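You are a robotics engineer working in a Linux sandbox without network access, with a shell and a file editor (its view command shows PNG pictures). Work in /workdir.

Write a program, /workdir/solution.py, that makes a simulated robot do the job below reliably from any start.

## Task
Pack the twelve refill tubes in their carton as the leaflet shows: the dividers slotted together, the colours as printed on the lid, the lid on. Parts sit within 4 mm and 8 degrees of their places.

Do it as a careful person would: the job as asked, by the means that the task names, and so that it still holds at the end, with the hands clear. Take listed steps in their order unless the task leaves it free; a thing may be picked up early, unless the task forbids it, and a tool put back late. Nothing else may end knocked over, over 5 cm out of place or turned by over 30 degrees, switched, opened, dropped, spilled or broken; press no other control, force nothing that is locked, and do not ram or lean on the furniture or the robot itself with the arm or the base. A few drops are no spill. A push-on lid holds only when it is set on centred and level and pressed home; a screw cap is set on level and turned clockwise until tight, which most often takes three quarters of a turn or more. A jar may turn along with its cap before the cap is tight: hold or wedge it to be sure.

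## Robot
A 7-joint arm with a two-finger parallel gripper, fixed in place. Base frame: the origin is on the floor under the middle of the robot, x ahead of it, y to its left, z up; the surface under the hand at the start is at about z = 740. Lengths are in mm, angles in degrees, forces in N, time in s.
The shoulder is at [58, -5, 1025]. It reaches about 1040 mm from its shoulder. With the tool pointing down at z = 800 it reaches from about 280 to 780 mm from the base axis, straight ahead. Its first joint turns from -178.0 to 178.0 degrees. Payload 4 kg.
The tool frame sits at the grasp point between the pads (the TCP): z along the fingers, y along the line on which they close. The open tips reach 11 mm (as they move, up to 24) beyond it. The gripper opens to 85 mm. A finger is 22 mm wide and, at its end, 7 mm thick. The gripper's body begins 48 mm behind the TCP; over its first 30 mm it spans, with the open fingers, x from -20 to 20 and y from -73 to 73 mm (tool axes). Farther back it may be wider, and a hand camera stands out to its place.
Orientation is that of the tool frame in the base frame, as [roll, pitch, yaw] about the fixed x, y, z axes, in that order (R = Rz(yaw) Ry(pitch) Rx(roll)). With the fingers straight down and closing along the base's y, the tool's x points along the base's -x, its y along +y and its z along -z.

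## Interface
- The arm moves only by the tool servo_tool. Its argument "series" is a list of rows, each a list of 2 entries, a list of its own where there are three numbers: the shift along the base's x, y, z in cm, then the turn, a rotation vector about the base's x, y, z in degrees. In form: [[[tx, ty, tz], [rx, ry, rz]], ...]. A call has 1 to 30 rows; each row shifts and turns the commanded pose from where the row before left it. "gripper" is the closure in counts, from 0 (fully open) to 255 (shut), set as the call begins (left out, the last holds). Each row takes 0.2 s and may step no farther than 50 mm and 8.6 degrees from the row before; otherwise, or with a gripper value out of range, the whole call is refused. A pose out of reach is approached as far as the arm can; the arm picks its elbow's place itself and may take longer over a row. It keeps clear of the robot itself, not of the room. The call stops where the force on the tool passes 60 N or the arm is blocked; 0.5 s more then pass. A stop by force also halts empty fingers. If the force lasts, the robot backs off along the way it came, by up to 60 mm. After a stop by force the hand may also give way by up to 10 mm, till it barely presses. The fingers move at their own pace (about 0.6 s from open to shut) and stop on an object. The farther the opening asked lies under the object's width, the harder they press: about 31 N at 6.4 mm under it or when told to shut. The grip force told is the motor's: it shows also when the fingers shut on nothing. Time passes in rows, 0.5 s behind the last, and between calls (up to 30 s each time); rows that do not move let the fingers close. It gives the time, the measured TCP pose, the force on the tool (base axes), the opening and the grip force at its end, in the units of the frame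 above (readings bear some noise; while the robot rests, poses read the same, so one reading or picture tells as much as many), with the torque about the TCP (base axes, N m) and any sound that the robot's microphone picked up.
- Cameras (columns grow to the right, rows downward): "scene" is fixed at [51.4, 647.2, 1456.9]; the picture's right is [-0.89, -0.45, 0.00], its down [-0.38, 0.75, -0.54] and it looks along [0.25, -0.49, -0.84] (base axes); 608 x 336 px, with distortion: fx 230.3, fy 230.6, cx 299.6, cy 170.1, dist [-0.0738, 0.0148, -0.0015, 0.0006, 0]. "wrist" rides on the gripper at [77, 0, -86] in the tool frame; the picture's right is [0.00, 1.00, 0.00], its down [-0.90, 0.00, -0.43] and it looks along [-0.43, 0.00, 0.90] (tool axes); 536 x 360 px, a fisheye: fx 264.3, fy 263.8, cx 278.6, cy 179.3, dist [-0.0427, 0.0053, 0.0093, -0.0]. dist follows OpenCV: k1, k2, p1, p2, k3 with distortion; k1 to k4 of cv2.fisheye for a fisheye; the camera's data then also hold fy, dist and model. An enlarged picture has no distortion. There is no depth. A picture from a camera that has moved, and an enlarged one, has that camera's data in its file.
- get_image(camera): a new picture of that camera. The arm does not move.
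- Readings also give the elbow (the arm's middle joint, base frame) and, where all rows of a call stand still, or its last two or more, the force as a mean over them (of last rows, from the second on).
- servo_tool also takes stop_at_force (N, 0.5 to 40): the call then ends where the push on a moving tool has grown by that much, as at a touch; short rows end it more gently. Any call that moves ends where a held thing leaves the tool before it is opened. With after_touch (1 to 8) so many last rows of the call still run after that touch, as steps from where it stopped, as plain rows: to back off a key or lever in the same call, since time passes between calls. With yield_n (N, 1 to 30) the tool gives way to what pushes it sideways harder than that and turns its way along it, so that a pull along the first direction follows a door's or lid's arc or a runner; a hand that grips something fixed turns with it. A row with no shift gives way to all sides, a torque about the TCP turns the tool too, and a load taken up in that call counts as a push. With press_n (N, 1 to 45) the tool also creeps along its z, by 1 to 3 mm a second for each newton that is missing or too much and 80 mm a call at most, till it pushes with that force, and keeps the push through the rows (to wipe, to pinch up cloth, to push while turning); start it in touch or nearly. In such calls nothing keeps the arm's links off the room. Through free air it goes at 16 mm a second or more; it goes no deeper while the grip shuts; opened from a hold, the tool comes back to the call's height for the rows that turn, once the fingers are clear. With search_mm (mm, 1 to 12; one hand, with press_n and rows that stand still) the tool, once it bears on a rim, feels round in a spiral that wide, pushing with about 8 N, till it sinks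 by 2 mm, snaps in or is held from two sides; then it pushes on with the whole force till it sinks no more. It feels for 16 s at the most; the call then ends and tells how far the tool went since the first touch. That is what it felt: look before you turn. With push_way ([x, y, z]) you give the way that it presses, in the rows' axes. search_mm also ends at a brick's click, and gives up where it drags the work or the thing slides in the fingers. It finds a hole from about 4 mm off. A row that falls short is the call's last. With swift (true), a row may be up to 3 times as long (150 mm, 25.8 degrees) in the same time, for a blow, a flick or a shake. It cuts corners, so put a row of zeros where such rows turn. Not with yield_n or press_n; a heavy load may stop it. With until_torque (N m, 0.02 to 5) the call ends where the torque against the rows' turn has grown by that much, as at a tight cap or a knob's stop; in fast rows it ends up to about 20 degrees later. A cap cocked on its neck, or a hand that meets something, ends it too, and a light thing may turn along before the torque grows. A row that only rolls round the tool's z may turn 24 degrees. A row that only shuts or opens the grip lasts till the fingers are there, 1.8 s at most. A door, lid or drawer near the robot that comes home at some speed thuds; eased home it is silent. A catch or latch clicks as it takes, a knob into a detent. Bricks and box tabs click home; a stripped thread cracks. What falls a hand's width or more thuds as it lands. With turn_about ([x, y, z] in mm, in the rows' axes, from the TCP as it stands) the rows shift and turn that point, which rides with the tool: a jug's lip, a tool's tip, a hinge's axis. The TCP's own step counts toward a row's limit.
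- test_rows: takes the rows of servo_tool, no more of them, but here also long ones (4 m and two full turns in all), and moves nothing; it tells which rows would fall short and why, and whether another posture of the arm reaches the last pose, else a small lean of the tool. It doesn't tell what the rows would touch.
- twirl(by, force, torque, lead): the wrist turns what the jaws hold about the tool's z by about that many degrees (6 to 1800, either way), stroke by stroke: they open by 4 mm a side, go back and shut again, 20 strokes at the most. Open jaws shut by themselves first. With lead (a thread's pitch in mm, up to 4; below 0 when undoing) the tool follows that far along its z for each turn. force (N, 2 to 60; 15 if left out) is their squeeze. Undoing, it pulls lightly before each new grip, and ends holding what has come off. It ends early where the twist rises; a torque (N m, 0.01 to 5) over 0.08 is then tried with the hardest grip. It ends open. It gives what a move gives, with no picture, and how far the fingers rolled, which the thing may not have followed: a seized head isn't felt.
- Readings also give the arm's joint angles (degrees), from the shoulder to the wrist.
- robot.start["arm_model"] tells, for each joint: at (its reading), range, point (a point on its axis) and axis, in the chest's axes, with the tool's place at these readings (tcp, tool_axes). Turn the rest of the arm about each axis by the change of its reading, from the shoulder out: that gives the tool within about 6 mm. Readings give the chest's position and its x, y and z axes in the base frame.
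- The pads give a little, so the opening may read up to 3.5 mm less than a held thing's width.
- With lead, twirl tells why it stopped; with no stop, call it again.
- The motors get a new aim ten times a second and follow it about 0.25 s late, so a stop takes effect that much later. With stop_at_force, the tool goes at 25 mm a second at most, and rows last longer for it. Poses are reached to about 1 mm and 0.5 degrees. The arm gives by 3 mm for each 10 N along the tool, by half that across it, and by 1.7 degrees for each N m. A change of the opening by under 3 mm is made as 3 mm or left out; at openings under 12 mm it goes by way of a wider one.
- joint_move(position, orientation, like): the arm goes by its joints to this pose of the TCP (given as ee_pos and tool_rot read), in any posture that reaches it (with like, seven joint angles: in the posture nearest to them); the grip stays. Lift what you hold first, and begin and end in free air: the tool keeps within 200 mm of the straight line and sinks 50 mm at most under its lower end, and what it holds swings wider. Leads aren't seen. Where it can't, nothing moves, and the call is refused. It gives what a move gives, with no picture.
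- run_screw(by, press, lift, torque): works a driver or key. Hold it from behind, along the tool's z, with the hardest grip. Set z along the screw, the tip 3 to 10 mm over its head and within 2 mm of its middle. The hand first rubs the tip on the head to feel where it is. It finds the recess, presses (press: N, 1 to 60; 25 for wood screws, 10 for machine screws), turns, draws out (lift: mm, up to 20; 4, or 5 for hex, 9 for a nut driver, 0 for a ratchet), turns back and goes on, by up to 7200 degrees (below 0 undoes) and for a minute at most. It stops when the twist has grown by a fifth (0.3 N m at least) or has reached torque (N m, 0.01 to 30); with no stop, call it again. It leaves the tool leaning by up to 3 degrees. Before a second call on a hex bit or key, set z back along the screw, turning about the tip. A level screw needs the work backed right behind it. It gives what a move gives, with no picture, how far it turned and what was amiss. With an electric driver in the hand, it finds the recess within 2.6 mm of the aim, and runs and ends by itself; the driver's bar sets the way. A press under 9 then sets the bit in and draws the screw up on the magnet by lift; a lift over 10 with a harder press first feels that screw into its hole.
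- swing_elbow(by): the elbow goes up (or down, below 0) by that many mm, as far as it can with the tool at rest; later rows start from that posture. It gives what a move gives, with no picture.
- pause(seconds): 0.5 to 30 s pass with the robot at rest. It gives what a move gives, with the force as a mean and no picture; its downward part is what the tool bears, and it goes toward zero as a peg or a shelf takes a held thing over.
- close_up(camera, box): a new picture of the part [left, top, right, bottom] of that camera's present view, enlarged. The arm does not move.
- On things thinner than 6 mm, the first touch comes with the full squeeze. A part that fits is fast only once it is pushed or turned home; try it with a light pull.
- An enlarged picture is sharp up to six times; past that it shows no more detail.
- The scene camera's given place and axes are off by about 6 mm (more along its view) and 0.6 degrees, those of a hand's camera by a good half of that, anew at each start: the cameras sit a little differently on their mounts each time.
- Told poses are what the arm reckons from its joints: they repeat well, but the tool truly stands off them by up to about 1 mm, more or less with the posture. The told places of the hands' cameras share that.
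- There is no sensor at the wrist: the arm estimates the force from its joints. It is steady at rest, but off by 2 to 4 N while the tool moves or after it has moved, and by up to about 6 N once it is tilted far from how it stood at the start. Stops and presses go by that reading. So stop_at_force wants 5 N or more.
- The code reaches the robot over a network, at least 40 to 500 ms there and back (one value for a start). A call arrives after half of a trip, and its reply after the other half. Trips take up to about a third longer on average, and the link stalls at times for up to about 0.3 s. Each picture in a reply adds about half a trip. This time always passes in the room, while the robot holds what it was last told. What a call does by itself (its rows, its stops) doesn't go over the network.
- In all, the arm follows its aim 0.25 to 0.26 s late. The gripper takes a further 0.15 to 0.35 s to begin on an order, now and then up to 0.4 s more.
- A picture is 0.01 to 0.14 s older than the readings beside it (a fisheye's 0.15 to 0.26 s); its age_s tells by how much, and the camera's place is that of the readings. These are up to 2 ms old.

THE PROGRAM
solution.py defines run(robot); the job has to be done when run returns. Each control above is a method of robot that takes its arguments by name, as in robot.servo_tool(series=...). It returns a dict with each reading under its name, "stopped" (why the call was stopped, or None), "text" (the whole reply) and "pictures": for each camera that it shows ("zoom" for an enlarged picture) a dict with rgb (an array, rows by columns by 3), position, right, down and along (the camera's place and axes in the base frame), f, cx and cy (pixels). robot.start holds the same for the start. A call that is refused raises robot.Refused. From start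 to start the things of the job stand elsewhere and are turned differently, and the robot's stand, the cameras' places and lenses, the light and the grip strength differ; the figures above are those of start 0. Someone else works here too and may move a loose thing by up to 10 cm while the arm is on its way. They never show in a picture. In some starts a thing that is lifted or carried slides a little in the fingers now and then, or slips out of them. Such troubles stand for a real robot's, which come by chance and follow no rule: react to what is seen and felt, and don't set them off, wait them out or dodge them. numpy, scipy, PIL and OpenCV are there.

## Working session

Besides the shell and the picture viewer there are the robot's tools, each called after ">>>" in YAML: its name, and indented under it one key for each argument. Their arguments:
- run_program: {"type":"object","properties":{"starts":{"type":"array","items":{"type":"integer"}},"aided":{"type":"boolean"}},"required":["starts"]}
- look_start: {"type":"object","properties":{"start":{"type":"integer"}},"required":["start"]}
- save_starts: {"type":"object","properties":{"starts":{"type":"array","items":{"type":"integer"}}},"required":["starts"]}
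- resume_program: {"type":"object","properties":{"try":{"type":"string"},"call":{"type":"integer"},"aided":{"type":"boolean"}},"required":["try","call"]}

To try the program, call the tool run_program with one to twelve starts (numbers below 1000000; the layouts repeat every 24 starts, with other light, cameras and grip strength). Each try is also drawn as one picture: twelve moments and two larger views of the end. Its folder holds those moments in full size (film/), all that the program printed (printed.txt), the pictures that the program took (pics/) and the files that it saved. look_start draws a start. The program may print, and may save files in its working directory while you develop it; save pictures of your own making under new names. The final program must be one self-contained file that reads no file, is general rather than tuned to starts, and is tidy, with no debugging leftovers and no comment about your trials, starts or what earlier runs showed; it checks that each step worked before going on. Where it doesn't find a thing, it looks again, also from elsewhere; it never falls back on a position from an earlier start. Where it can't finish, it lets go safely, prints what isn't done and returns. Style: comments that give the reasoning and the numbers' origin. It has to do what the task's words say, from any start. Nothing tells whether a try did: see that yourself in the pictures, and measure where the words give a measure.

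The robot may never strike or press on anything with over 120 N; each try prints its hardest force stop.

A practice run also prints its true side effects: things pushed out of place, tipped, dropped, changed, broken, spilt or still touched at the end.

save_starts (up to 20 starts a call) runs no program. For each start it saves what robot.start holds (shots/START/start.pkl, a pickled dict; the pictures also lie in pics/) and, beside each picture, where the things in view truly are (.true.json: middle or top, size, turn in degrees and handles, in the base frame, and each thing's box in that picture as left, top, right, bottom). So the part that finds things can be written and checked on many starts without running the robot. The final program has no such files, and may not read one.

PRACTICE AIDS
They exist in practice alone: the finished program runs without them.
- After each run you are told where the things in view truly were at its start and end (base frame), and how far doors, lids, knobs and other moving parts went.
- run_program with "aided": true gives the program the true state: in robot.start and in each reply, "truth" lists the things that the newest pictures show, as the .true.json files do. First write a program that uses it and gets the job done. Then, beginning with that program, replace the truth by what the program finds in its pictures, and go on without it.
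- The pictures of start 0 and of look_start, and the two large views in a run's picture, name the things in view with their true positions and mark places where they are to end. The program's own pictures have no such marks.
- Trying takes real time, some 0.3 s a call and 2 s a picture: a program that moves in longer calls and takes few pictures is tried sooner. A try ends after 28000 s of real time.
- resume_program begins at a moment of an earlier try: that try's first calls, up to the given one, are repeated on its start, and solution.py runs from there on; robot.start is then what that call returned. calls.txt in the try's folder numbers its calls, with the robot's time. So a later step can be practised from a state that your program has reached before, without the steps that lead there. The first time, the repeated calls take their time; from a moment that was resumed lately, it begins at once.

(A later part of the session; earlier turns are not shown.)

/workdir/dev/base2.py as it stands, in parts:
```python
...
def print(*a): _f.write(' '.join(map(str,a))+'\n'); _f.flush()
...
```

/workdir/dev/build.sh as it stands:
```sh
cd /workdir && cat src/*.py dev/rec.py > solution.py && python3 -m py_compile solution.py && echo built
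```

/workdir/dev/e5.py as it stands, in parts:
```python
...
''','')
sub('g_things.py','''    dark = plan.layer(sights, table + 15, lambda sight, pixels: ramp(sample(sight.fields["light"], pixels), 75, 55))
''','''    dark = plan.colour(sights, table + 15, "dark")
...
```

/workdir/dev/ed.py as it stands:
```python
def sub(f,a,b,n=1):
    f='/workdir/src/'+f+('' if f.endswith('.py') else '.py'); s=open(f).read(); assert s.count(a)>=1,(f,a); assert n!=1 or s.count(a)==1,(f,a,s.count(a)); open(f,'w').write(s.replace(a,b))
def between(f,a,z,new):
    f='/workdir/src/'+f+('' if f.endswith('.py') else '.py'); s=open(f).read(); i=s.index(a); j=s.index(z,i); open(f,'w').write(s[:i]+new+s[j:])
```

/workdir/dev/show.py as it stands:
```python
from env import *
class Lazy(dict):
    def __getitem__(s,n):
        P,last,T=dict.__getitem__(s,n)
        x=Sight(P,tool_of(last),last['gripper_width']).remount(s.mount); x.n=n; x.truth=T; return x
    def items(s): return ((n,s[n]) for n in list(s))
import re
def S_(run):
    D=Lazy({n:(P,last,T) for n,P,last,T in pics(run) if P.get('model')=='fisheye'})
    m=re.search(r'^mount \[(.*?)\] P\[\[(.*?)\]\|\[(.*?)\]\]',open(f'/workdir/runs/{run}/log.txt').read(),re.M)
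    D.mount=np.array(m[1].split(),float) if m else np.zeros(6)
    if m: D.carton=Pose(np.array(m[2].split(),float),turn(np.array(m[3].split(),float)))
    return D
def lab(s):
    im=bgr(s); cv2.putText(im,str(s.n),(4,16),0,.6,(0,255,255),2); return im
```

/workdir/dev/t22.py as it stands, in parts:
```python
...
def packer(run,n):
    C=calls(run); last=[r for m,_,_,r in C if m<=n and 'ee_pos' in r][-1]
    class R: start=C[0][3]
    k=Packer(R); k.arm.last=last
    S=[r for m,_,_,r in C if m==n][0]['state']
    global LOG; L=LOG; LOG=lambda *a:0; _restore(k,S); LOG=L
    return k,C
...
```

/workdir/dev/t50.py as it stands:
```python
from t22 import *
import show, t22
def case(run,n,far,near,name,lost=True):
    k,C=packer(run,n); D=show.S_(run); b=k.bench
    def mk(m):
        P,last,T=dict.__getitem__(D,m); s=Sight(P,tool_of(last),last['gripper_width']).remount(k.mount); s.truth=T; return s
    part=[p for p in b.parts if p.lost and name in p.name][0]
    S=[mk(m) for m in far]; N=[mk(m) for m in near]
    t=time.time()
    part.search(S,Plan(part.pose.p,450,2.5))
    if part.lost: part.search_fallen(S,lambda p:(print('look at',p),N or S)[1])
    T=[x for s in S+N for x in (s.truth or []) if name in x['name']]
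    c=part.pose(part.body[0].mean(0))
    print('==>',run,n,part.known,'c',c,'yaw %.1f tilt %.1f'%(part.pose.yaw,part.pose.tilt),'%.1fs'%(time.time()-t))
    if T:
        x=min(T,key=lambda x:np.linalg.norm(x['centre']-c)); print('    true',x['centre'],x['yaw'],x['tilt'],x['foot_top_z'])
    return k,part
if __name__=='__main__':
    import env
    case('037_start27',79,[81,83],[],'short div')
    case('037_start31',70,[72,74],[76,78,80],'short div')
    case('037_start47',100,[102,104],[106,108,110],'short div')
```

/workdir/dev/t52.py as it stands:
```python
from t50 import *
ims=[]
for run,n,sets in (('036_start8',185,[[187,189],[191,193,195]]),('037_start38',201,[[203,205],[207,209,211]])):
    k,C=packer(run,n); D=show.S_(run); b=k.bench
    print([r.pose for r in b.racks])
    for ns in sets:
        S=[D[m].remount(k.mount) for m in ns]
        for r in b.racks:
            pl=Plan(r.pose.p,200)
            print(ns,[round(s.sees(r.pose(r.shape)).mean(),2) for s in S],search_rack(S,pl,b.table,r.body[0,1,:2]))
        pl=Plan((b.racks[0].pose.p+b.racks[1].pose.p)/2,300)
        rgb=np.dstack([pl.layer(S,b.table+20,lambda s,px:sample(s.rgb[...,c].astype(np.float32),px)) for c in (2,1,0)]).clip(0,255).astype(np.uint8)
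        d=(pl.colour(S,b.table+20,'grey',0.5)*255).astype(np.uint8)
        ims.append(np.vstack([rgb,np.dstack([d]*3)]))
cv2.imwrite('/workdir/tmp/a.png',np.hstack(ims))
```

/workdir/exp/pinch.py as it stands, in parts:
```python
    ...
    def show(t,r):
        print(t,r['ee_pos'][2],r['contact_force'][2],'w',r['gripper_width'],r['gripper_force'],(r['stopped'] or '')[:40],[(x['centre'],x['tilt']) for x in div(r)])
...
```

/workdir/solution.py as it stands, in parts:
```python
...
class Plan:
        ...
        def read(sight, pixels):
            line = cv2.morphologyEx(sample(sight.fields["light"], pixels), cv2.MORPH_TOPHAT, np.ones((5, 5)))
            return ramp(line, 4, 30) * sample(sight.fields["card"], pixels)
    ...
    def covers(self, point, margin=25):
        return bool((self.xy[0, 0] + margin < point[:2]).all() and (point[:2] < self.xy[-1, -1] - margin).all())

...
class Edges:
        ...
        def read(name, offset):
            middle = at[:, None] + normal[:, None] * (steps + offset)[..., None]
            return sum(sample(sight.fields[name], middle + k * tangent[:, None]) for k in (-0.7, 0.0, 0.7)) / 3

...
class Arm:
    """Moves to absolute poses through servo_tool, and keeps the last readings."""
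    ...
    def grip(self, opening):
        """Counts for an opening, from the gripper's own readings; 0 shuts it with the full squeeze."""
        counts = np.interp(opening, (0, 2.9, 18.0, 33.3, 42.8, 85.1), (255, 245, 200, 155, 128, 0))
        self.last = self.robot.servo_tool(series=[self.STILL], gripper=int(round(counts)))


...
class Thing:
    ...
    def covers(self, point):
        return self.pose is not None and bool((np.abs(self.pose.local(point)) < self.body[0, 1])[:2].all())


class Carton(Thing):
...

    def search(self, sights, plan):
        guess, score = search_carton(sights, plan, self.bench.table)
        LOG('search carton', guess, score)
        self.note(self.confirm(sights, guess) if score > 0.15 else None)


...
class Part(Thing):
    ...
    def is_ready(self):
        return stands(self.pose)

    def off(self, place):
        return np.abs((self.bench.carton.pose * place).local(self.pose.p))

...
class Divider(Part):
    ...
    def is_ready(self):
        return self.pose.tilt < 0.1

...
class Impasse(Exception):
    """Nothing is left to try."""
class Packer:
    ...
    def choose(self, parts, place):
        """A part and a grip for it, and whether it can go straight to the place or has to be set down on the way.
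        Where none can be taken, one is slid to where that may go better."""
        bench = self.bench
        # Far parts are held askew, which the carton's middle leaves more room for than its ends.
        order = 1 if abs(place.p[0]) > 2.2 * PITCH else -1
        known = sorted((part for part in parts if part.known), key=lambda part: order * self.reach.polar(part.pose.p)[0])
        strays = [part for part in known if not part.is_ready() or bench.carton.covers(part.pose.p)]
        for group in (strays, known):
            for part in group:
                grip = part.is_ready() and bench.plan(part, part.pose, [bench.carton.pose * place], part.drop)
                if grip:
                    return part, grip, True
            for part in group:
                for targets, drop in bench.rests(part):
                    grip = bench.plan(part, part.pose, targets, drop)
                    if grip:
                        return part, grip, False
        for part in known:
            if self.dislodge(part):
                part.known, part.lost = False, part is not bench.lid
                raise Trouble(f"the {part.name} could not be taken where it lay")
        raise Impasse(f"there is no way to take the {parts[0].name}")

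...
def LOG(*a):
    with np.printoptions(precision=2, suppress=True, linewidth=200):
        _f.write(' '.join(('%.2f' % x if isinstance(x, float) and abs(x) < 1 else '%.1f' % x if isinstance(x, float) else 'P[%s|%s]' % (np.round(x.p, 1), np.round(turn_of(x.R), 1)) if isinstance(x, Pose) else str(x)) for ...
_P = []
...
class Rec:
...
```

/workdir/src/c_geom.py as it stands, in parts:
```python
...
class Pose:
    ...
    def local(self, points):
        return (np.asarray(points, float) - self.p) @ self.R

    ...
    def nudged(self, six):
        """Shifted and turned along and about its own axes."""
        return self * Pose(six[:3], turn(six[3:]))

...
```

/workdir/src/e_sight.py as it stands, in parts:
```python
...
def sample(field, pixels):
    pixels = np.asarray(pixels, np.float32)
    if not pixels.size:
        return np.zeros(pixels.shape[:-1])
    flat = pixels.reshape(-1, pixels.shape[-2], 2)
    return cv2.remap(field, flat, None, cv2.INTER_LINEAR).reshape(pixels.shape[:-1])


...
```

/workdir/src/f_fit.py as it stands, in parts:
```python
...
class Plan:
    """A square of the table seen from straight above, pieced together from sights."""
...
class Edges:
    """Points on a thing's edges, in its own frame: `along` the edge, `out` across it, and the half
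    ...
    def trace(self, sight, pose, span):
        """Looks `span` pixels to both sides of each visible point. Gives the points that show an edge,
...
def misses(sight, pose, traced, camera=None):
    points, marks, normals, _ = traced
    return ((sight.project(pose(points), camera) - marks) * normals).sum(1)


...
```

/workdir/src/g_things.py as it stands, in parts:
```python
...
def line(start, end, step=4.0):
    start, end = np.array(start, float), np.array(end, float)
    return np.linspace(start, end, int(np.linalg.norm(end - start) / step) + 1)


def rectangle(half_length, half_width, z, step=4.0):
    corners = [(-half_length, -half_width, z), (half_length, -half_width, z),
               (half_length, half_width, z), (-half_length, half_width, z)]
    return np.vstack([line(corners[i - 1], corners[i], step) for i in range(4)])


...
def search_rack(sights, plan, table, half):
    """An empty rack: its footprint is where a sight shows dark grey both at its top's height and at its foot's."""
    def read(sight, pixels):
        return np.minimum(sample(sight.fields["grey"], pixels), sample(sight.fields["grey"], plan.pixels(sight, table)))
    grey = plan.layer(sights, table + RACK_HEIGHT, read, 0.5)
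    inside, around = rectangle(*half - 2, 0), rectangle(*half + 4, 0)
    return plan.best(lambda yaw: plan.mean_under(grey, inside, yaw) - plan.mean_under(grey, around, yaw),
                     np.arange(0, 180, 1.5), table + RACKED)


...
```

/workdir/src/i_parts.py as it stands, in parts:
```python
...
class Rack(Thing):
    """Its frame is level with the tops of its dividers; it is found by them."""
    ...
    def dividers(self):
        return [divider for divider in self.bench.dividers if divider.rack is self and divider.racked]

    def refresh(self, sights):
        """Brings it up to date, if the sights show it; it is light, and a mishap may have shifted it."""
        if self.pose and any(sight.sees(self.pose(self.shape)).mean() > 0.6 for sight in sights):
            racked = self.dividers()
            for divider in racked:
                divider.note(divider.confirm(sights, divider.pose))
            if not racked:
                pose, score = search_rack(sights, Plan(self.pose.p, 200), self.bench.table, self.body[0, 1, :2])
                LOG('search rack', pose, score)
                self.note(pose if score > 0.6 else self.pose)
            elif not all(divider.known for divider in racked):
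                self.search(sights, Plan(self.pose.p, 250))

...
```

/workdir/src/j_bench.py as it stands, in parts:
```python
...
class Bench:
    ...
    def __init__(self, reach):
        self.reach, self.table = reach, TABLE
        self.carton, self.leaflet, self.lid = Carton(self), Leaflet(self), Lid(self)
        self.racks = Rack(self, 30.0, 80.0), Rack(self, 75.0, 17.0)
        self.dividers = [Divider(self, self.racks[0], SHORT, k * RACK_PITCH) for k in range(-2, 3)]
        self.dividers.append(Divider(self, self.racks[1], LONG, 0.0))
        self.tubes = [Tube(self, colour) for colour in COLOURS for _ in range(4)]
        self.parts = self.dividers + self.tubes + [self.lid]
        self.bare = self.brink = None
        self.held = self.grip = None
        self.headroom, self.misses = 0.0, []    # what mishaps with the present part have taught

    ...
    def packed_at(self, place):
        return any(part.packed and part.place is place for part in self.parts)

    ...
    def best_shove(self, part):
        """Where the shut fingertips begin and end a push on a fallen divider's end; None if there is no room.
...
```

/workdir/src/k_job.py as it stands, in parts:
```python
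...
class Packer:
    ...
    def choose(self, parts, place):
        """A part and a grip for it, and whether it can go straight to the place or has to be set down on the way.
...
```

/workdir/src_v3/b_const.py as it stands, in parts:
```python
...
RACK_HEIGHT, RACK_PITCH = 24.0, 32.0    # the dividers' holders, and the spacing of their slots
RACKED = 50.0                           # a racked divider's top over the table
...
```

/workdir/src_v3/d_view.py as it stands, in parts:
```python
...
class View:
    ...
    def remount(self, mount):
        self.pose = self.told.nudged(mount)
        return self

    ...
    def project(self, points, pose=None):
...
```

View /workdir/tmp/a.png

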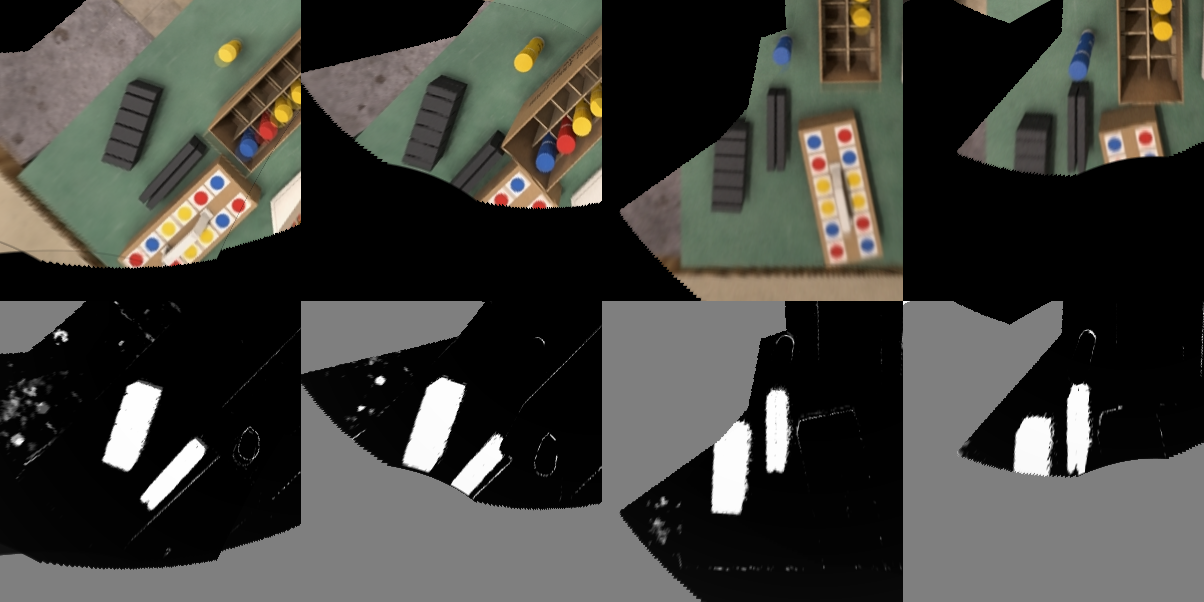

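```bash
cd /workdir/dev; cat > t53.py <<'E'
from t50 import *
for run,n,sets in (('036_start8',185,[[187,189]]),('037_start38',201,[[203,205]]),('034_start8',229,[[231,233]])):
    k,C=packer(run,n); D=show.S_(run); b=k.bench
    for ns in sets:
        S=[D[m].remount(k.mount) for m in ns]
        for r in b.racks:
            def g(p):
                return np.mean([np.minimum(sample(s.fields['grey'],s.project(r.pose(p+(0,0,RACK_HEIGHT-RACKED)))),sample(s.fields['grey'],s.project(r.pose(p+(0,0,-RACKED))))) for s in S],0)
            t=np.arange(-100,100,0.25); o=[]
            for ax in (0,1):
                prof=np.mean([g(np.outer(t,np.eye(3)[ax])+np.eye(3)[1-ax]*v) for v in (-10,-6,6,10)],0)
                on=np.flatnonzero(prof>0.5); o.append((t[on[0]],t[on[-1]]))
            print(run,r.body[0,1,:2],np.array(o).ravel())
E
python3 t53.py | cut -c1-330 
```

```text
036_start8 [30. 80.] [-29.5   25.5  -78.25  79.75]
036_start8 [75. 17.] [ -71.25   71.75 -100.     20.75]
037_start38 [30. 80.] [-30.5   32.25 -75.75  80.25]
037_start38 [75. 17.] [ -73.75   70.5  -100.     20.  ]
034_start8 [30. 80.] [ -31.75   26.   -100.     83.  ]
034_start8 [75. 17.] [ -76.     71.25 -100.     26.  ]
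```

```bash
cd /workdir/dev; cat > t53.py <<'E'
from t50 import *
from scipy.optimize import minimize
for run,n,ns in (('036_start8',185,[187,189,193]),('037_start38',201,[203,205,209]),('034_start8',229,[231,233])):
    k,C=packer(run,n); D=show.S_(run); b=k.bench
    S=[D[m].remount(k.mount) for m in ns]
    for r in b.racks:
        def outline(sight,pose,h):
            eye=pose.local(sight.pose.p); E=[]
            for ax in (0,1):
                for s in (-1,1):
                    z=-RACKED if s*eye[ax]>h[ax] else h[2]-RACKED
                    a=np.zeros(3); a[ax]=s*h[ax]; a[2]=z; o=np.eye(3)[1-ax]
                    E.append(Edges('grey',line(a-o*(h[1-ax]-4),a+o*(h[1-ax]-4)),o,s*np.eye(3)[ax]))
            return E
        h=np.array([*r.body[0,1,:2],24.]); pose=r.pose
        for it in range(3):
            d=[[],[],[],[]]
            for s in S:
                for i,e in enumerate(outline(s,pose,h)):
                    tr=e.trace(s,pose,5)
                    if len(tr[0])>4:
                        m0=misses(s,pose,tr); m1=misses(s,pose.nudged([*e.out[0],0,0,0]),tr); d[i].append(np.median(-m0/(m1-m0)))
            dd=[np.mean(x) if x else 0 for x in d]
            h[:2]+=((dd[0]+dd[1])/2,(dd[2]+dd[3])/2); pose=pose.nudged([(dd[1]-dd[0])/2,(dd[3]-dd[2])/2,0,0,0,0])
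        print(run,h,r.pose.local(pose.p),[np.round(x,1).tolist() for x in d])
E
python3 t53.py | cut -c1-230 
```

```text
036_start8 [27.98 79.15 24.  ] [-1.56  0.74  0.  ] [[-0.6, 0.0, 0.6], [-0.2, -0.1, 0.3], [0.3, 0.3, -0.5], [-0.6, -0.2, 0.8]]
036_start8 [71.13 17.91 24.  ] [0.55 2.32 0.  ] [[-1.0, 1.0], [0.0, -0.1], [0.3, -0.3, 0.0], [-0.0, 0.5, -0.4]]
037_start38 [30.46 78.02 24.  ] [0.65 3.46 0.  ] [[0.2, 0.1, -0.2], [-0.3, 2.4, -1.6], [-0.1, 0.1], [0.0]]
037_start38 [71.05 18.87 24.  ] [-1.68  0.55  0.  ] [[-1.8, 1.7], [-1.0, 1.2, -0.1], [0.1, 0.3, -0.5], [-0.2, 1.5, -1.3]]
034_start8 [28.54 81.53 24.  ] [-3.05  1.53  0.  ] [[-0.2, 0.2], [-0.5, 0.6], [], [0.2, -0.2]]
034_start8 [73.5  21.63 24.  ] [-2.21  3.9   0.  ] [[0.3, -0.1], [-0.5, 0.7], [-0.1, 0.1], [1.3, -1.1]]
```

```bash
cd /workdir/dev; python3 - <<'E'
from ed import *
sub('j_bench','Rack(self, 30.0, 80.0), Rack(self, 75.0, 17.0)','Rack(self, 28.0, 79.0), Rack(self, 71.5, 18.0)')
sub('g_things','rectangle(*half - 2, 0), rectangle(*half + 4, 0)','rectangle(*half - 2.5, 0), rectangle(*half + 4, 0)')
sub('i_parts','Plan(self.pose.p, 200), self.bench.table','Plan(self.pose.p, 200, 1.5), self.bench.table')
E
python3 t52.py | cut -c1-330 | sed 's/np.float64//g'
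cat > t54.py <<'E'
from t50 import *
for a in [('037_start27',79,[81,83],[],'short div'),('037_start31',70,[72,74],[76,78,80],'short div'),('037_start47',100,[102,104],[106,108,110],'short div')]:
    k,part=case(*a); b=k.bench; t=time.time()
    place=[p for p in part.places if not b.packed_at(p)][0]
    k.dislodge=lambda part:print('DISLODGE',b.best_shove(part))
    try: print('CHOOSE',k.choose([d for d in b.dividers[:5] if not d.packed],place),part)
    except Impasse as e: print(e)
    print('%.1fs'%(time.time()-t))
E
python3 t54.py 2>&1 | grep -v '^  fit\|^look\|^hunt' | cut -c1-200 | awk '/^plan/{c++; if(c>4) next} !/^plan/{c=0} {print}'
```

```text
[P[[103.3 574.  790.9]|[ 0.   0.  18.9]], P[[184.1 671.1 790.9]|[  0.    0.  -47.6]]]
[187, 189] [(1.0), (1.0)] (P[[101.3 574.  790.9]|[ 0.  0. 18.]], 0.8416316509246826)
[187, 189] [(1.0), (1.0)] (P[[186.1 673.1 790.9]|[  0.    0.  133.5]], 0.9072762727737427)
[191, 193, 195] [(0.0), (1.0), (0.0)] (P[[101.3 574.  790.9]|[ 0.  0. 18.]], 0.8891587853431702)
[191, 193, 195] [(0.0), (0.7), (0.0)] (P[[184.1 673.1 790.9]|[  0.    0.  133.5]], 0.49289727210998535)
[P[[491.  524.4 789.4]|[0.  0.  3.1]], P[[585.1 448.7 789.4]|[  0.   0. -90.]]]
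[203, 205] [(0.89), (0.92)] (P[[491.  526.4 789.4]|[0. 0. 3.]], 0.6372992992401123)
[203, 205] [(1.0), (1.0)] (P[[585.1 450.7 789.4]|[ 0.  0. 90.]], 0.8095150589942932)
[207, 209, 211] [(0.0), (0.47), (0.0)] (P[[597.  460.4 789.4]|[0. 0. 0.]], 0.36679473519325256)
[207, 209, 211] [(0.0), (0.99), (0.0)] (P[[585.1 448.7 789.4]|[ 0.  0. 90.]], 0.7922175526618958)
==> 037_start27 79 True c [153.26 515.21 760.77] yaw 102.6 tilt 0.0 1.9s
    true [153.0, 514.0, 760.0] 103.0 0 [740.0, 780.0]
plan short divider P[[ 49.7 528.6 790.8]|[ 0.   0.  54.5]] 0.521219427085646 [0. 0. 0.] [ 0.    0.   -1.05]
CHOOSE (<env.Divider object at 0x7fd58291c1a0>, P[[ 0.   0.  -1.1]|[180.   0.   0.]], True) <env.Divider object at 0x7fd5874accd0>
0.0s
==> 037_start31 70 True c [ 72.56 518.57 779.  ] yaw 33.3 tilt 35.2 2.4s
    true [73.0, 518.0, 780.0] 34.0 35 [758.0, 802.0]
plan short divider P[[ 80.2 509.9 795.3]|[32.2 15.3 30.6]] 29.171467373756723 [-20.   0.   0.] [-37.     8.36  14.97]
CHOOSE (<env.Divider object at 0x7fd5874d9850>, P[[-37.    8.4  15. ]|[160.   0.   0.]], False) <env.Divider object at 0x7fd5874d9850>
0.7s
==> 037_start47 100 True c [ 661.41 -333.5   765.22] yaw 79.7 tilt 90.0 2.3s
    true [661.0, -333.0, 765.0] -100.0 90 [764.0, 767.0]
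plan short divider P[[ 641.7 -329.9  765.2]|[-73.8 -61.6  61.6]] inf None None
plan short divider P[[ 626.6 -326.   770. ]|[37.3 31.3 75.6]] inf None None
plan short divider P[[ 631.5 -298.4  770. ]|[37.3 31.3 75.6]] inf None None
plan short divider P[[ 763.4 -360.8  770. ]|[  5.7  65.3 157.7]] 26.210804679289613 [ 21. -24.   0.] [-26.67   7.58   6.82]
CHOOSE (<env.Divider object at 0x7fd587493930>, P[[0.  0.  4.9]|[  0. 180.   0.]], True) <env.Divider object at 0x7fd587493690>
3.3s
```

```bash
cd /workdir/dev; python3 - <<'E'
from ed import *
sub('i_parts','''    def off(self, place):''','''    def astray(self):
        """Out of its usual place, where it may be in the way or be upset."""
        return not self.is_ready() or self.bench.carton.covers(self.pose.p)

    def off(self, place):''')
sub('i_parts','''    def search(self, sights, plan):
        if self.racked:''','''    def astray(self):
        return not self.racked

    def search(self, sights, plan):
        if self.racked:''')
sub('k_job','''        strays = [part for part in known if not part.is_ready() or bench.carton.covers(part.pose.p)]
        for group in (strays, known):''','''        for group in ([part for part in known if part.astray()], known):''')
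E
cat > drop.py <<'E'

# ======== development only: opens the fingers on the way, to practise the recovery
_DROP = dict(kinds=(Divider,), chance=0.5, stop=Tube, most=3, seed=0)
_rng = []; _plan = {}; _done = set()
_ga = Rec.__getattr__
def _dropper(s, name):
    call = _ga(s, name)
    if name != 'servo_tool': return call
    def servo(**kw):
        b = _P[0].bench; part = b.held; rows = kw['series']
        if not _rng: _rng.append(np.random.default_rng(int(abs(sum(s.start['ee_pos'])) * 10) + _DROP['seed']))
        rng = _rng[0]
        if part is not None and isinstance(part, _DROP['kinds']) and part not in _done and part.is_ready() and len(rows) > 2 and set(kw) == {'series'}:
            if part not in _plan:
                go = rng.random() < _DROP['chance'] and sum(v is not None for v in _plan.values()) < _DROP['most']
                _plan[part] = int(rng.integers(2, 20)) if go else None
            if _plan[part] is not None:
                m = _plan[part]
                if m >= len(rows): _plan[part] = m - len(rows)
                else:
                    _done.add(part)
                    if m: call(series=rows[:m])
                    LOG('DROP', part.name)
                    call(series=rows[m:m + 3], gripper=int(np.interp(b.grip.width + 7, (0, 2.9, 18.0, 33.3, 42.8, 85.1), (255, 245, 200, 155, 128, 0))))
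                    r = dict(call(series=[Arm.STILL], gripper=255)); r['stopped'] = 'dropped'
                    return r
        return call(**kw)
    return servo
Rec.__getattr__ = _dropper
_install = Packer.install
def _inst(k, parts, place):
    if parts and _DROP['stop'] and isinstance(parts[0], _DROP['stop']):
        raise Impasse('dividers done: %s' % [d.packed for d in k.bench.dividers])
    _install(k, parts, place)
Packer.install = _inst
E
sh build.sh; cat drop.py >> ../solution.py; python3 -c "import ast;ast.parse(open('/workdir/solution.py').read())"
```

```text
built
```

>>> run_program:
  starts: [0,1,2,3,4,5]
  aided: true

```text
start 0: the program ran to its end; ended at 292 s after 125 calls; force stops 0; side effects: tc carton on the floor; picture: runs/038_start0/film.png
truly, at the start (base frame, mm): tube carton middle [468.0, 501.0, 775.0], turned -47.0 degrees; short divider middle [149.0, 510.0, 770.0], turned 64.0 degrees; short divider middle [177.0, 496.0, 770.0], turned 64.0 degrees; short divider middle [206.0, 482.0, 770.0], turned 64.0 degrees; short divider middle [235.0, 468.0, 770.0], turned 64.0 degrees; short divider middle [264.0, 454.0, 770.0], turned 64.0 degrees; long divider middle [201.0, 640.0, 770.0], turned -45.0 degrees; red refill tube middle [595.0, 362.0, 770.0], turned 30.0 degrees; blue refill tube middle [668.0, 13.0, 770.0], turned -82.0 degrees; yellow refill tube middle [827.0, 397.0, 770.0], turned -45.0 degrees; yellow refill tube middle [441.0, 320.0, 770.0], turned -85.0 degrees; red refill tube middle [409.0, 391.0, 770.0], turned 156.0 degrees; blue refill tube middle [716.0, 138.0, 770.0], turned 23.0 degrees; blue refill tube middle [560.0, 216.0, 770.0], turned -140.0 degrees; red refill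 tube middle [499.0, 112.0, 770.0], turned 149.0 degrees; yellow refill tube middle [333.0, 312.0, 770.0], turned 88.0 degrees
truly, at the end (base frame, mm): tube carton middle [96.0, 309.0, 63.0], turned -71.0 degrees; short divider middle [294.0, 515.0, 773.0], turned 51.0 degrees; short divider middle [178.0, 496.0, 770.0], turned 64.0 degrees; short divider middle [207.0, 482.0, 770.0], turned 64.0 degrees; short divider middle [236.0, 468.0, 770.0], turned 64.0 degrees; short divider middle [265.0, 454.0, 770.0], turned 64.0 degrees; long divider middle [201.0, 640.0, 770.0], turned -45.0 degrees; red refill tube middle [595.0, 362.0, 770.0], turned 30.0 degrees; blue refill tube middle [668.0, 13.0, 770.0], turned -82.0 degrees; yellow refill tube middle [827.0, 397.0, 770.0], turned -45.0 degrees; yellow refill tube middle [441.0, 320.0, 770.0], turned -85.0 degrees; red refill tube middle [409.0, 391.0, 770.0], turned 156.0 degrees; blue refill tube middle [716.0, 138.0, 770.0], turned 23.0 degrees; blue refill tube middle [560.0, 216.0, 770.0], turned -140.0 degrees; red refill tube middle [499.0, 112.0, 770.0], turned 149.0 degrees; yellow refill tube middle [333.0, 312.0, 770.0], turned 88.0 degrees
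Again: the short divider slipped out of the fingers
Stopped: the carton was not found
Not packed: short divider, short divider, short divider, short divider, short divider, long divider, red tube, red tube, red tube, red tube, blue tube, blue tube, blue tube, blue tube, yellow tube, yellow tube, yellow tube, yellow tube, lid

start 1: the program ran to its end; ended at 381 s after 182 calls; force stops 0; side effects: none; picture: runs/038_start1/film.png
truly, at the start (base frame, mm): tube carton middle [350.0, 546.0, 775.0], turned -42.0 degrees; short divider middle [-45.0, 734.0, 770.0], turned 39.0 degrees; short divider middle [-24.0, 709.0, 770.0], turned 39.0 degrees; short divider middle [-4.0, 684.0, 770.0], turned 39.0 degrees; short divider middle [16.0, 660.0, 770.0], turned 39.0 degrees; short divider middle [37.0, 635.0, 770.0], turned 39.0 degrees; long divider middle [94.0, 766.0, 770.0], turned -43.0 degrees; red refill tube middle [357.0, 687.0, 770.0], turned -10.0 degrees; blue refill tube middle [642.0, 443.0, 770.0], turned 38.0 degrees; yellow refill tube middle [332.0, 420.0, 770.0], turned -151.0 degrees; yellow refill tube middle [534.0, 501.0, 770.0], turned 7.0 degrees; red refill tube middle [698.0, 312.0, 770.0], turned -7.0 degrees; blue refill tube middle [180.0, 541.0, 770.0], turned -157.0 degrees; blue refill tube middle [234.0, 414.0, 770.0], turned 69.0 degrees; red refill tube middle [301.0, 342.0, 770.0], turned 154.0 degrees; yellow refill tube middle [621.0, 212.0, 770.0], turned -41.0 degrees
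truly, at the end (base frame, mm): tube carton middle [596.0, 251.0, 822.0], turned -61.0 degrees; short divider middle [637.0, 176.0, 844.0], turned 29.0 degrees; short divider middle [248.0, 618.0, 741.0], turned 49.0 degrees; short divider middle [-3.0, 683.0, 770.0], turned 40.0 degrees; short divider middle [18.0, 659.0, 770.0], turned 40.0 degrees; short divider middle [38.0, 635.0, 770.0], turned 40.0 degrees; long divider middle [94.0, 766.0, 770.0], turned -43.0 degrees; red refill tube middle [357.0, 687.0, 770.0], turned -10.0 degrees; blue refill tube middle [642.0, 443.0, 770.0], turned 38.0 degrees; yellow refill tube middle [332.0, 420.0, 770.0], turned -151.0 degrees; yellow refill tube middle [534.0, 501.0, 770.0], turned 7.0 degrees; red refill tube middle [698.0, 312.0, 770.0], turned -7.0 degrees; blue refill tube middle [180.0, 541.0, 770.0], turned -157.0 degrees; blue refill tube middle [234.0, 414.0, 770.0], turned 69.0 degrees; red refill tube middle [301.0, 342.0, 770.0], turned 154.0 degrees; yellow refill tube middle [625.0, 205.0, 770.0], turned -40.0 degrees
Again: the short divider slipped out of the fingers
Stopped: the carton was not found
Not packed: short divider, short divider, short divider, short divider, long divider, red tube, red tube, red tube, red tube, blue tube, blue tube, blue tube, blue tube, yellow tube, yellow tube, yellow tube, yellow tube, lid

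start 2: the program ran to its end; ended at 771 s after 317 calls; force stops 0; side effects: tc carton is still touched; picture: runs/038_start2/film.png
truly, at the start (base frame, mm): tube carton middle [337.0, 457.0, 775.0], turned -153.0 degrees; short divider middle [38.0, 594.0, 770.0], turned 62.0 degrees; short divider middle [66.0, 579.0, 770.0], turned 62.0 degrees; short divider middle [94.0, 564.0, 770.0], turned 62.0 degrees; short divider middle [123.0, 549.0, 770.0], turned 62.0 degrees; short divider middle [151.0, 534.0, 770.0], turned 62.0 degrees; long divider middle [167.0, 666.0, 770.0], turned -61.0 degrees; red refill tube middle [540.0, 82.0, 770.0], turned -49.0 degrees; blue refill tube middle [642.0, 224.0, 770.0], turned 83.0 degrees; yellow refill tube middle [601.0, 10.0, 770.0], turned 14.0 degrees; yellow refill tube middle [616.0, 300.0, 770.0], turned -100.0 degrees; red refill tube middle [559.0, 151.0, 770.0], turned 19.0 degrees; blue refill tube middle [652.0, 374.0, 770.0], turned -129.0 degrees; blue refill tube middle [434.0, 294.0, 770.0], turned -87.0 degrees; red refill tube middle [373.0, 254.0, 770.0], turned -25.0 degrees; yellow refill tube middle [714.0, 303.0, 770.0], turned -60.0 degrees
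truly, at the end (base frame, mm): tube carton middle [322.0, -131.0, 1037.0], turned 164.0 degrees; short divider middle [237.0, -106.0, 1024.0], turned 74.0 degrees; short divider middle [139.0, 543.0, 778.0], turned 62.0 degrees; short divider middle [95.0, 564.0, 770.0], turned 62.0 degrees; short divider middle [123.0, 550.0, 770.0], turned 62.0 degrees; short divider middle [152.0, 533.0, 770.0], turned 62.0 degrees; long divider middle [167.0, 666.0, 770.0], turned -61.0 degrees; red refill tube middle [540.0, 82.0, 770.0], turned -49.0 degrees; blue refill tube middle [642.0, 224.0, 770.0], turned 83.0 degrees; yellow refill tube middle [601.0, 10.0, 770.0], turned 14.0 degrees; yellow refill tube middle [616.0, 300.0, 770.0], turned -100.0 degrees; red refill tube middle [577.0, 125.0, 770.0], turned 21.0 degrees; blue refill tube middle [652.0, 374.0, 770.0], turned -129.0 degrees; blue refill tube middle [434.0, 294.0, 770.0], turned -87.0 degrees; red refill tube middle [373.0, 254.0, 770.0], turned -25.0 degrees; yellow refill tube middle [714.0, 303.0, 770.0], turned -60.0 degrees
Again: the short divider missed its place, 48 mm short of home
Again: the short divider slipped out of the fingers
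Again: the short divider was not between the fingers
Again: the short divider was not between the fingers
Again: the short divider slipped out of the fingers
Stopped: the carton was not found
Not packed: short divider, short divider, short divider, short divider, long divider, red tube, red tube, red tube, red tube, blue tube, blue tube, blue tube, blue tube, yellow tube, yellow tube, yellow tube, yellow tube, lid

start 3: the program ran to its end; ended at 977 s after 441 calls; force stops 0; side effects: none; picture: runs/038_start3/film.png
truly, at the start (base frame, mm): tube carton middle [251.0, 402.0, 775.0], turned 63.0 degrees; short divider middle [-56.0, 603.0, 770.0], turned 55.0 degrees; short divider middle [-30.0, 585.0, 770.0], turned 55.0 degrees; short divider middle [-3.0, 566.0, 770.0], turned 55.0 degrees; short divider middle [23.0, 548.0, 770.0], turned 55.0 degrees; short divider middle [49.0, 529.0, 770.0], turned 55.0 degrees; long divider middle [91.0, 643.0, 770.0], turned -44.0 degrees; red refill tube middle [448.0, 69.0, 770.0], turned -106.0 degrees; blue refill tube middle [523.0, 47.0, 770.0], turned 132.0 degrees; yellow refill tube middle [787.0, 273.0, 770.0], turned 77.0 degrees; yellow refill tube middle [478.0, 263.0, 770.0], turned 136.0 degrees; red refill tube middle [541.0, 235.0, 770.0], turned 176.0 degrees; blue refill tube middle [600.0, 188.0, 770.0], turned 103.0 degrees; blue refill tube middle [519.0, 415.0, 770.0], turned -3.0 degrees; red refill tube middle [527.0, -24.0, 770.0], turned 157.0 degrees; yellow refill tube middle [524.0, 306.0, 770.0], turned -54.0 degrees
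truly, at the end (base frame, mm): tube carton middle [251.0, 404.0, 775.0], turned 64.0 degrees; short divider middle [212.0, 325.0, 763.0], turned 154.0 degrees; short divider middle [232.0, 365.0, 763.0], turned 154.0 degrees; short divider middle [251.0, 404.0, 763.0], turned 154.0 degrees; short divider middle [271.0, 443.0, 763.0], turned 154.0 degrees; short divider middle [290.0, 483.0, 763.0], turned 154.0 degrees; long divider middle [251.0, 404.0, 763.0], turned -116.0 degrees; red refill tube middle [448.0, 69.0, 770.0], turned -106.0 degrees; blue refill tube middle [523.0, 47.0, 770.0], turned 132.0 degrees; yellow refill tube middle [787.0, 273.0, 770.0], turned 77.0 degrees; yellow refill tube middle [478.0, 263.0, 770.0], turned 136.0 degrees; red refill tube middle [541.0, 235.0, 770.0], turned 176.0 degrees; blue refill tube middle [600.0, 188.0, 770.0], turned 103.0 degrees; blue refill tube middle [519.0, 415.0, 770.0], turned -3.0 degrees; red refill tube middle [527.0, -24.0, 770.0], turned 157.0 degrees; yellow refill tube middle [524.0, 306.0, 770.0], turned -54.0 degrees
Again: the short divider slipped out of the fingers
Again: the short divider slipped out of the fingers
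Again: the short divider slipped out of the fingers
Again: the short divider could not be taken where it lay
Again: the short divider could not be taken where it lay
Again: the short divider could not be taken where it lay
Again: the short divider could not be taken where it lay
Again: the short divider could not be taken where it lay
Again: the short divider could not be taken where it lay
Again: the short divider could not be taken where it lay
Again: the short divider could not be taken where it lay
Again: the short divider could not be taken where it lay
Again: the short divider slipped out of the fingers
Stopped: dividers done: [True, True, True, True, True, True]
Not packed: red tube, red tube, red tube, red tube, blue tube, blue tube, blue tube, blue tube, yellow tube, yellow tube, yellow tube, yellow tube, lid

start 4: the program ran to its end; ended at 779 s after 377 calls; force stops 0; side effects: none; picture: runs/038_start4/film.png
truly, at the start (base frame, mm): tube carton middle [314.0, 519.0, 775.0], turned 39.0 degrees; short divider middle [35.0, 663.0, 770.0], turned 47.0 degrees; short divider middle [58.0, 641.0, 770.0], turned 47.0 degrees; short divider middle [82.0, 620.0, 770.0], turned 47.0 degrees; short divider middle [105.0, 598.0, 770.0], turned 47.0 degrees; short divider middle [129.0, 576.0, 770.0], turned 47.0 degrees; long divider middle [133.0, 710.0, 770.0], turned -48.0 degrees; red refill tube middle [488.0, 217.0, 770.0], turned 41.0 degrees; blue refill tube middle [808.0, 396.0, 770.0], turned -51.0 degrees; yellow refill tube middle [552.0, 186.0, 770.0], turned -19.0 degrees; yellow refill tube middle [650.0, 157.0, 770.0], turned 139.0 degrees; red refill tube middle [479.0, 489.0, 770.0], turned 55.0 degrees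; blue refill tube middle [452.0, 389.0, 770.0], turned -17.0 degrees; blue refill tube middle [593.0, 245.0, 770.0], turned 35.0 degrees; red refill tube middle [572.0, 389.0, 770.0], turned -78.0 degrees; yellow refill tube middle [546.0, 275.0, 770.0], turned 143.0 degrees
truly, at the end (base frame, mm): tube carton middle [324.0, 515.0, 775.0], turned 40.0 degrees; short divider middle [257.0, 458.0, 763.0], turned 130.0 degrees; short divider middle [291.0, 486.0, 763.0], turned 130.0 degrees; short divider middle [324.0, 515.0, 763.0], turned 130.0 degrees; short divider middle [358.0, 543.0, 763.0], turned 130.0 degrees; short divider middle [391.0, 572.0, 763.0], turned 130.0 degrees; long divider middle [324.0, 514.0, 763.0], turned -140.0 degrees; red refill tube middle [488.0, 217.0, 770.0], turned 41.0 degrees; yellow refill tube middle [552.0, 186.0, 770.0], turned -19.0 degrees; yellow refill tube middle [650.0, 157.0, 770.0], turned 139.0 degrees; red refill tube middle [479.0, 489.0, 770.0], turned 55.0 degrees; blue refill tube middle [452.0, 389.0, 770.0], turned -17.0 degrees; blue refill tube middle [593.0, 245.0, 770.0], turned 35.0 degrees; red refill tube middle [572.0, 389.0, 770.0], turned -78.0 degrees; yellow refill tube middle [546.0, 275.0, 770.0], turned 143.0 degrees; blue refill tube middle [695.0, 260.0, 770.0], turned 55.0 degrees
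Again: the short divider slipped out of the fingers
Again: the short divider was not between the fingers
Again: the short divider was not between the fingers
Again: the long divider slipped out of the fingers
Again: the long divider could not be taken where it lay
Again: the long divider could not be taken where it lay
Again: the long divider could not be taken where it lay
Again: the long divider could not be taken where it lay
Again: the long divider could not be taken where it lay
Stopped: dividers done: [True, True, True, True, True, True]
Not packed: red tube, red tube, red tube, red tube, blue tube, blue tube, blue tube, blue tube, yellow tube, yellow tube, yellow tube, yellow tube, lid

start 5: the program ran to its end; ended at 336 s after 151 calls; force stops 0; side effects: tc carton is still touched; picture: runs/038_start5/film.png
truly, at the start (base frame, mm): tube carton middle [578.0, 160.0, 775.0], turned -83.0 degrees; short divider middle [397.0, 539.0, 770.0], turned -10.0 degrees; short divider middle [391.0, 507.0, 770.0], turned -10.0 degrees; short divider middle [385.0, 476.0, 770.0], turned -10.0 degrees; short divider middle [379.0, 445.0, 770.0], turned -10.0 degrees; short divider middle [373.0, 413.0, 770.0], turned -10.0 degrees; long divider middle [496.0, 469.0, 770.0], turned -81.0 degrees; red refill tube middle [327.0, -106.0, 770.0], turned -176.0 degrees; blue refill tube middle [513.0, -247.0, 770.0], turned 4.0 degrees; yellow refill tube middle [654.0, -257.0, 770.0], turned 115.0 degrees; yellow refill tube middle [330.0, -271.0, 770.0], turned -76.0 degrees; red refill tube middle [378.0, -48.0, 770.0], turned -41.0 degrees; blue refill tube middle [483.0, -86.0, 770.0], turned -100.0 degrees; blue refill tube middle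 [566.0, -150.0, 770.0], turned 49.0 degrees; red refill tube middle [371.0, -192.0, 770.0], turned 103.0 degrees; yellow refill tube middle [383.0, 157.0, 770.0], turned 157.0 degrees
truly, at the end (base frame, mm): tube carton middle [197.0, -311.0, 1008.0], turned 121.0 degrees; short divider middle [155.0, -241.0, 973.0], turned -148.0 degrees; short divider middle [187.0, -286.0, 992.0], turned -136.0 degrees; short divider middle [384.0, 473.0, 770.0], turned -10.0 degrees; short divider middle [379.0, 442.0, 770.0], turned -10.0 degrees; short divider middle [373.0, 410.0, 770.0], turned -10.0 degrees; long divider middle [496.0, 469.0, 770.0], turned -81.0 degrees; red refill tube middle [327.0, -106.0, 770.0], turned -176.0 degrees; blue refill tube middle [513.0, -247.0, 770.0], turned 4.0 degrees; yellow refill tube middle [654.0, -257.0, 770.0], turned 115.0 degrees; yellow refill tube middle [330.0, -271.0, 770.0], turned -76.0 degrees; red refill tube middle [378.0, -48.0, 770.0], turned -41.0 degrees; blue refill tube middle [483.0, -86.0, 770.0], turned -100.0 degrees; blue refill tube middle [566.0, -150.0, 770.0], turned 49.0 degrees; red refill tube middle [371.0, -192.0, 770.0], turned 103.0 degrees; yellow refill tube middle [410.0, 102.0, 770.0], turned 160.0 degrees
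Again: the short divider slipped out of the fingers
Again: the short divider slipped out of the fingers
Again: the short divider slipped out of the fingers
Stopped: the carton was not found
Not packed: short divider, short divider, short divider, short divider, long divider, red tube, red tube, red tube, red tube, blue tube, blue tube, blue tube, blue tube, yellow tube, yellow tube, yellow tube, yellow tube, lid
```

```bash
cd /workdir/runs; for s in 0 1 5; do echo == $s; grep -v '^plan\|^  fit' 038_start$s/log.txt | grep -B3 -A9 '^DROP' | tail -13 | cut -c1-210; done
```

```text
== 0
  #28 servo 1 grip=255 t61 148.9 510.2 788.2 | 179 0 63 F 2 0 0 w 2.7 g25 q 77 45 -4 90 4 44 -19 
  #29 servo 9  t64 148.8 509.9 879.9 | 179 0 63 F 2 1 -2 w 2.7 g25 q 77 37 -5 85 3 57 -19 
  #30 servo 3  t65 231.5 518.7 880.6 | -179 0 59 F 1 1 -1 w 2.7 g26 q 69 40 -4 78 2 60 -14 
DROP short divider
  #31 servo 3 grip=223 t67 335.9 509.4 880.1 | 179 0 53 F 3 0 -1 w 10.6 g0 q 60 44 -2 70 2 64 -9 heard: thud
  #32 servo 1 grip=255 t68 335.8 509.4 880.1 | 179 0 53 F 3 0 -1 w 0.00 g24 q 60 44 -2 70 2 64 -9 
PRINT Again: the short divider slipped out of the fingers
  #33 servo 9  t70 482.8 405.2 1059.8 | 180 -34 44 F 2 0 -2 w 0.00 g25 q 42 16 -1 95 0 33 0 
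  #34 get_image wrist
search carton P[[468.9 500.4 739.9]|[  0.   0. 135.]] 0.62
  #35 servo 6  t74 360.1 422.7 1055.0 | -179 -30 54 F 1 0 0 w 0.00 g24 q 48 9 -6 102 1 36 -1 
  #36 get_image wrist
  #37 servo 6  t76 249.4 482.6 1053.8 | 179 -30 68 F 4 0 -1 w 0.00 g24 q 57 10 -12 101 5 38 -4 
== 1
  #44 servo 1 grip=255 t88 -25.9 705.4 790.4 | -179 -8 39 F 1 0 -1 w 2.8 g26 q 102 66 9 40 -1 68 -59 
  #45 servo 9  t90 -25.7 705.2 882.9 | -180 -7 39 F 1 0 -1 w 2.8 g25 q 101 63 9 31 -1 81 -58 
  #46 servo 6  t92 168.9 657.0 882.7 | -179 -8 42 F 0 0 0 w 2.8 g26 q 86 51 8 55 -1 66 -38 
DROP short divider
  #47 servo 3 grip=223 t94 262.9 609.0 882.3 | 179 -8 45 F 1 0 0 w 10.9 g0 q 76 47 6 64 -1 60 -27 heard: thud
  #48 servo 1 grip=255 t96 262.8 609.0 882.2 | 179 -8 45 F 1 0 -1 w 0.00 g24 q 76 47 6 64 -1 60 -27 
PRINT Again: the short divider slipped out of the fingers
  #49 servo 9  t98 381.0 456.7 1060.7 | 180 -34 54 F 2 0 0 w 0.00 g25 q 56 12 1 100 -1 32 1 
  #50 get_image wrist
search carton P[[350.  543.6 740.5]|[  0.    0.  137.5]] 0.58
  #51 servo 5  t101 312.3 528.2 1060.0 | -180 -35 64 F 2 1 0 w 0.00 g24 q 62 16 -1 95 1 33 0 
  #52 get_image wrist
  #53 servo 6  t103 177.4 573.2 1061.3 | 179 -35 78 F 3 0 0 w 0.00 g25 q 74 16 -5 95 2 33 -1 
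== 5
  #57 servo 1 grip=255 t121 390.5 505.4 788.5 | 179 0 -10 F -1 0 0 w 2.9 g20 q 62 54 11 69 -11 57 -59 
  #58 servo 9  t124 390.3 505.1 880.7 | 179 0 -10 F 0 0 -1 w 2.9 g20 q 62 48 12 64 -10 68 -60 
  #59 servo 7  t126 536.6 307.8 880.6 | -179 0 -1 F 0 0 0 w 2.9 g20 q 37 43 9 74 -7 63 -28 
DROP short divider
  #60 servo 3 grip=223 t127 571.8 204.2 880.1 | -179 0 3 F 0 0 0 w 10.9 g0 q 26 41 8 78 -6 61 -13 
  #61 servo 1 grip=255 t129 572.1 203.9 880.5 | -180 0 3 F 0 0 -1 w 0.00 g19 q 26 41 8 78 -6 61 -13 
PRINT Again: the short divider slipped out of the fingers
  #62 servo 8  t131 535.2 83.9 1046.2 | -179 -22 10 F 1 0 0 w 0.00 g20 q 17 9 8 100 -2 47 2 
  #63 get_image wrist
search carton P[[578.7 159.3 740.6]|[ 0.   0.  97.5]] 0.80
  #64 servo 3  t134 535.8 125.1 1048.4 | -180 -24 14 F -1 0 0 w 0.00 g20 q 20 9 6 100 -1 45 1 
  #65 get_image wrist
  #66 servo 5  t136 490.6 235.8 1048.5 | 179 -24 28 F -1 0 0 w 0.00 g20 q 28 9 0 100 0 45 0 
```

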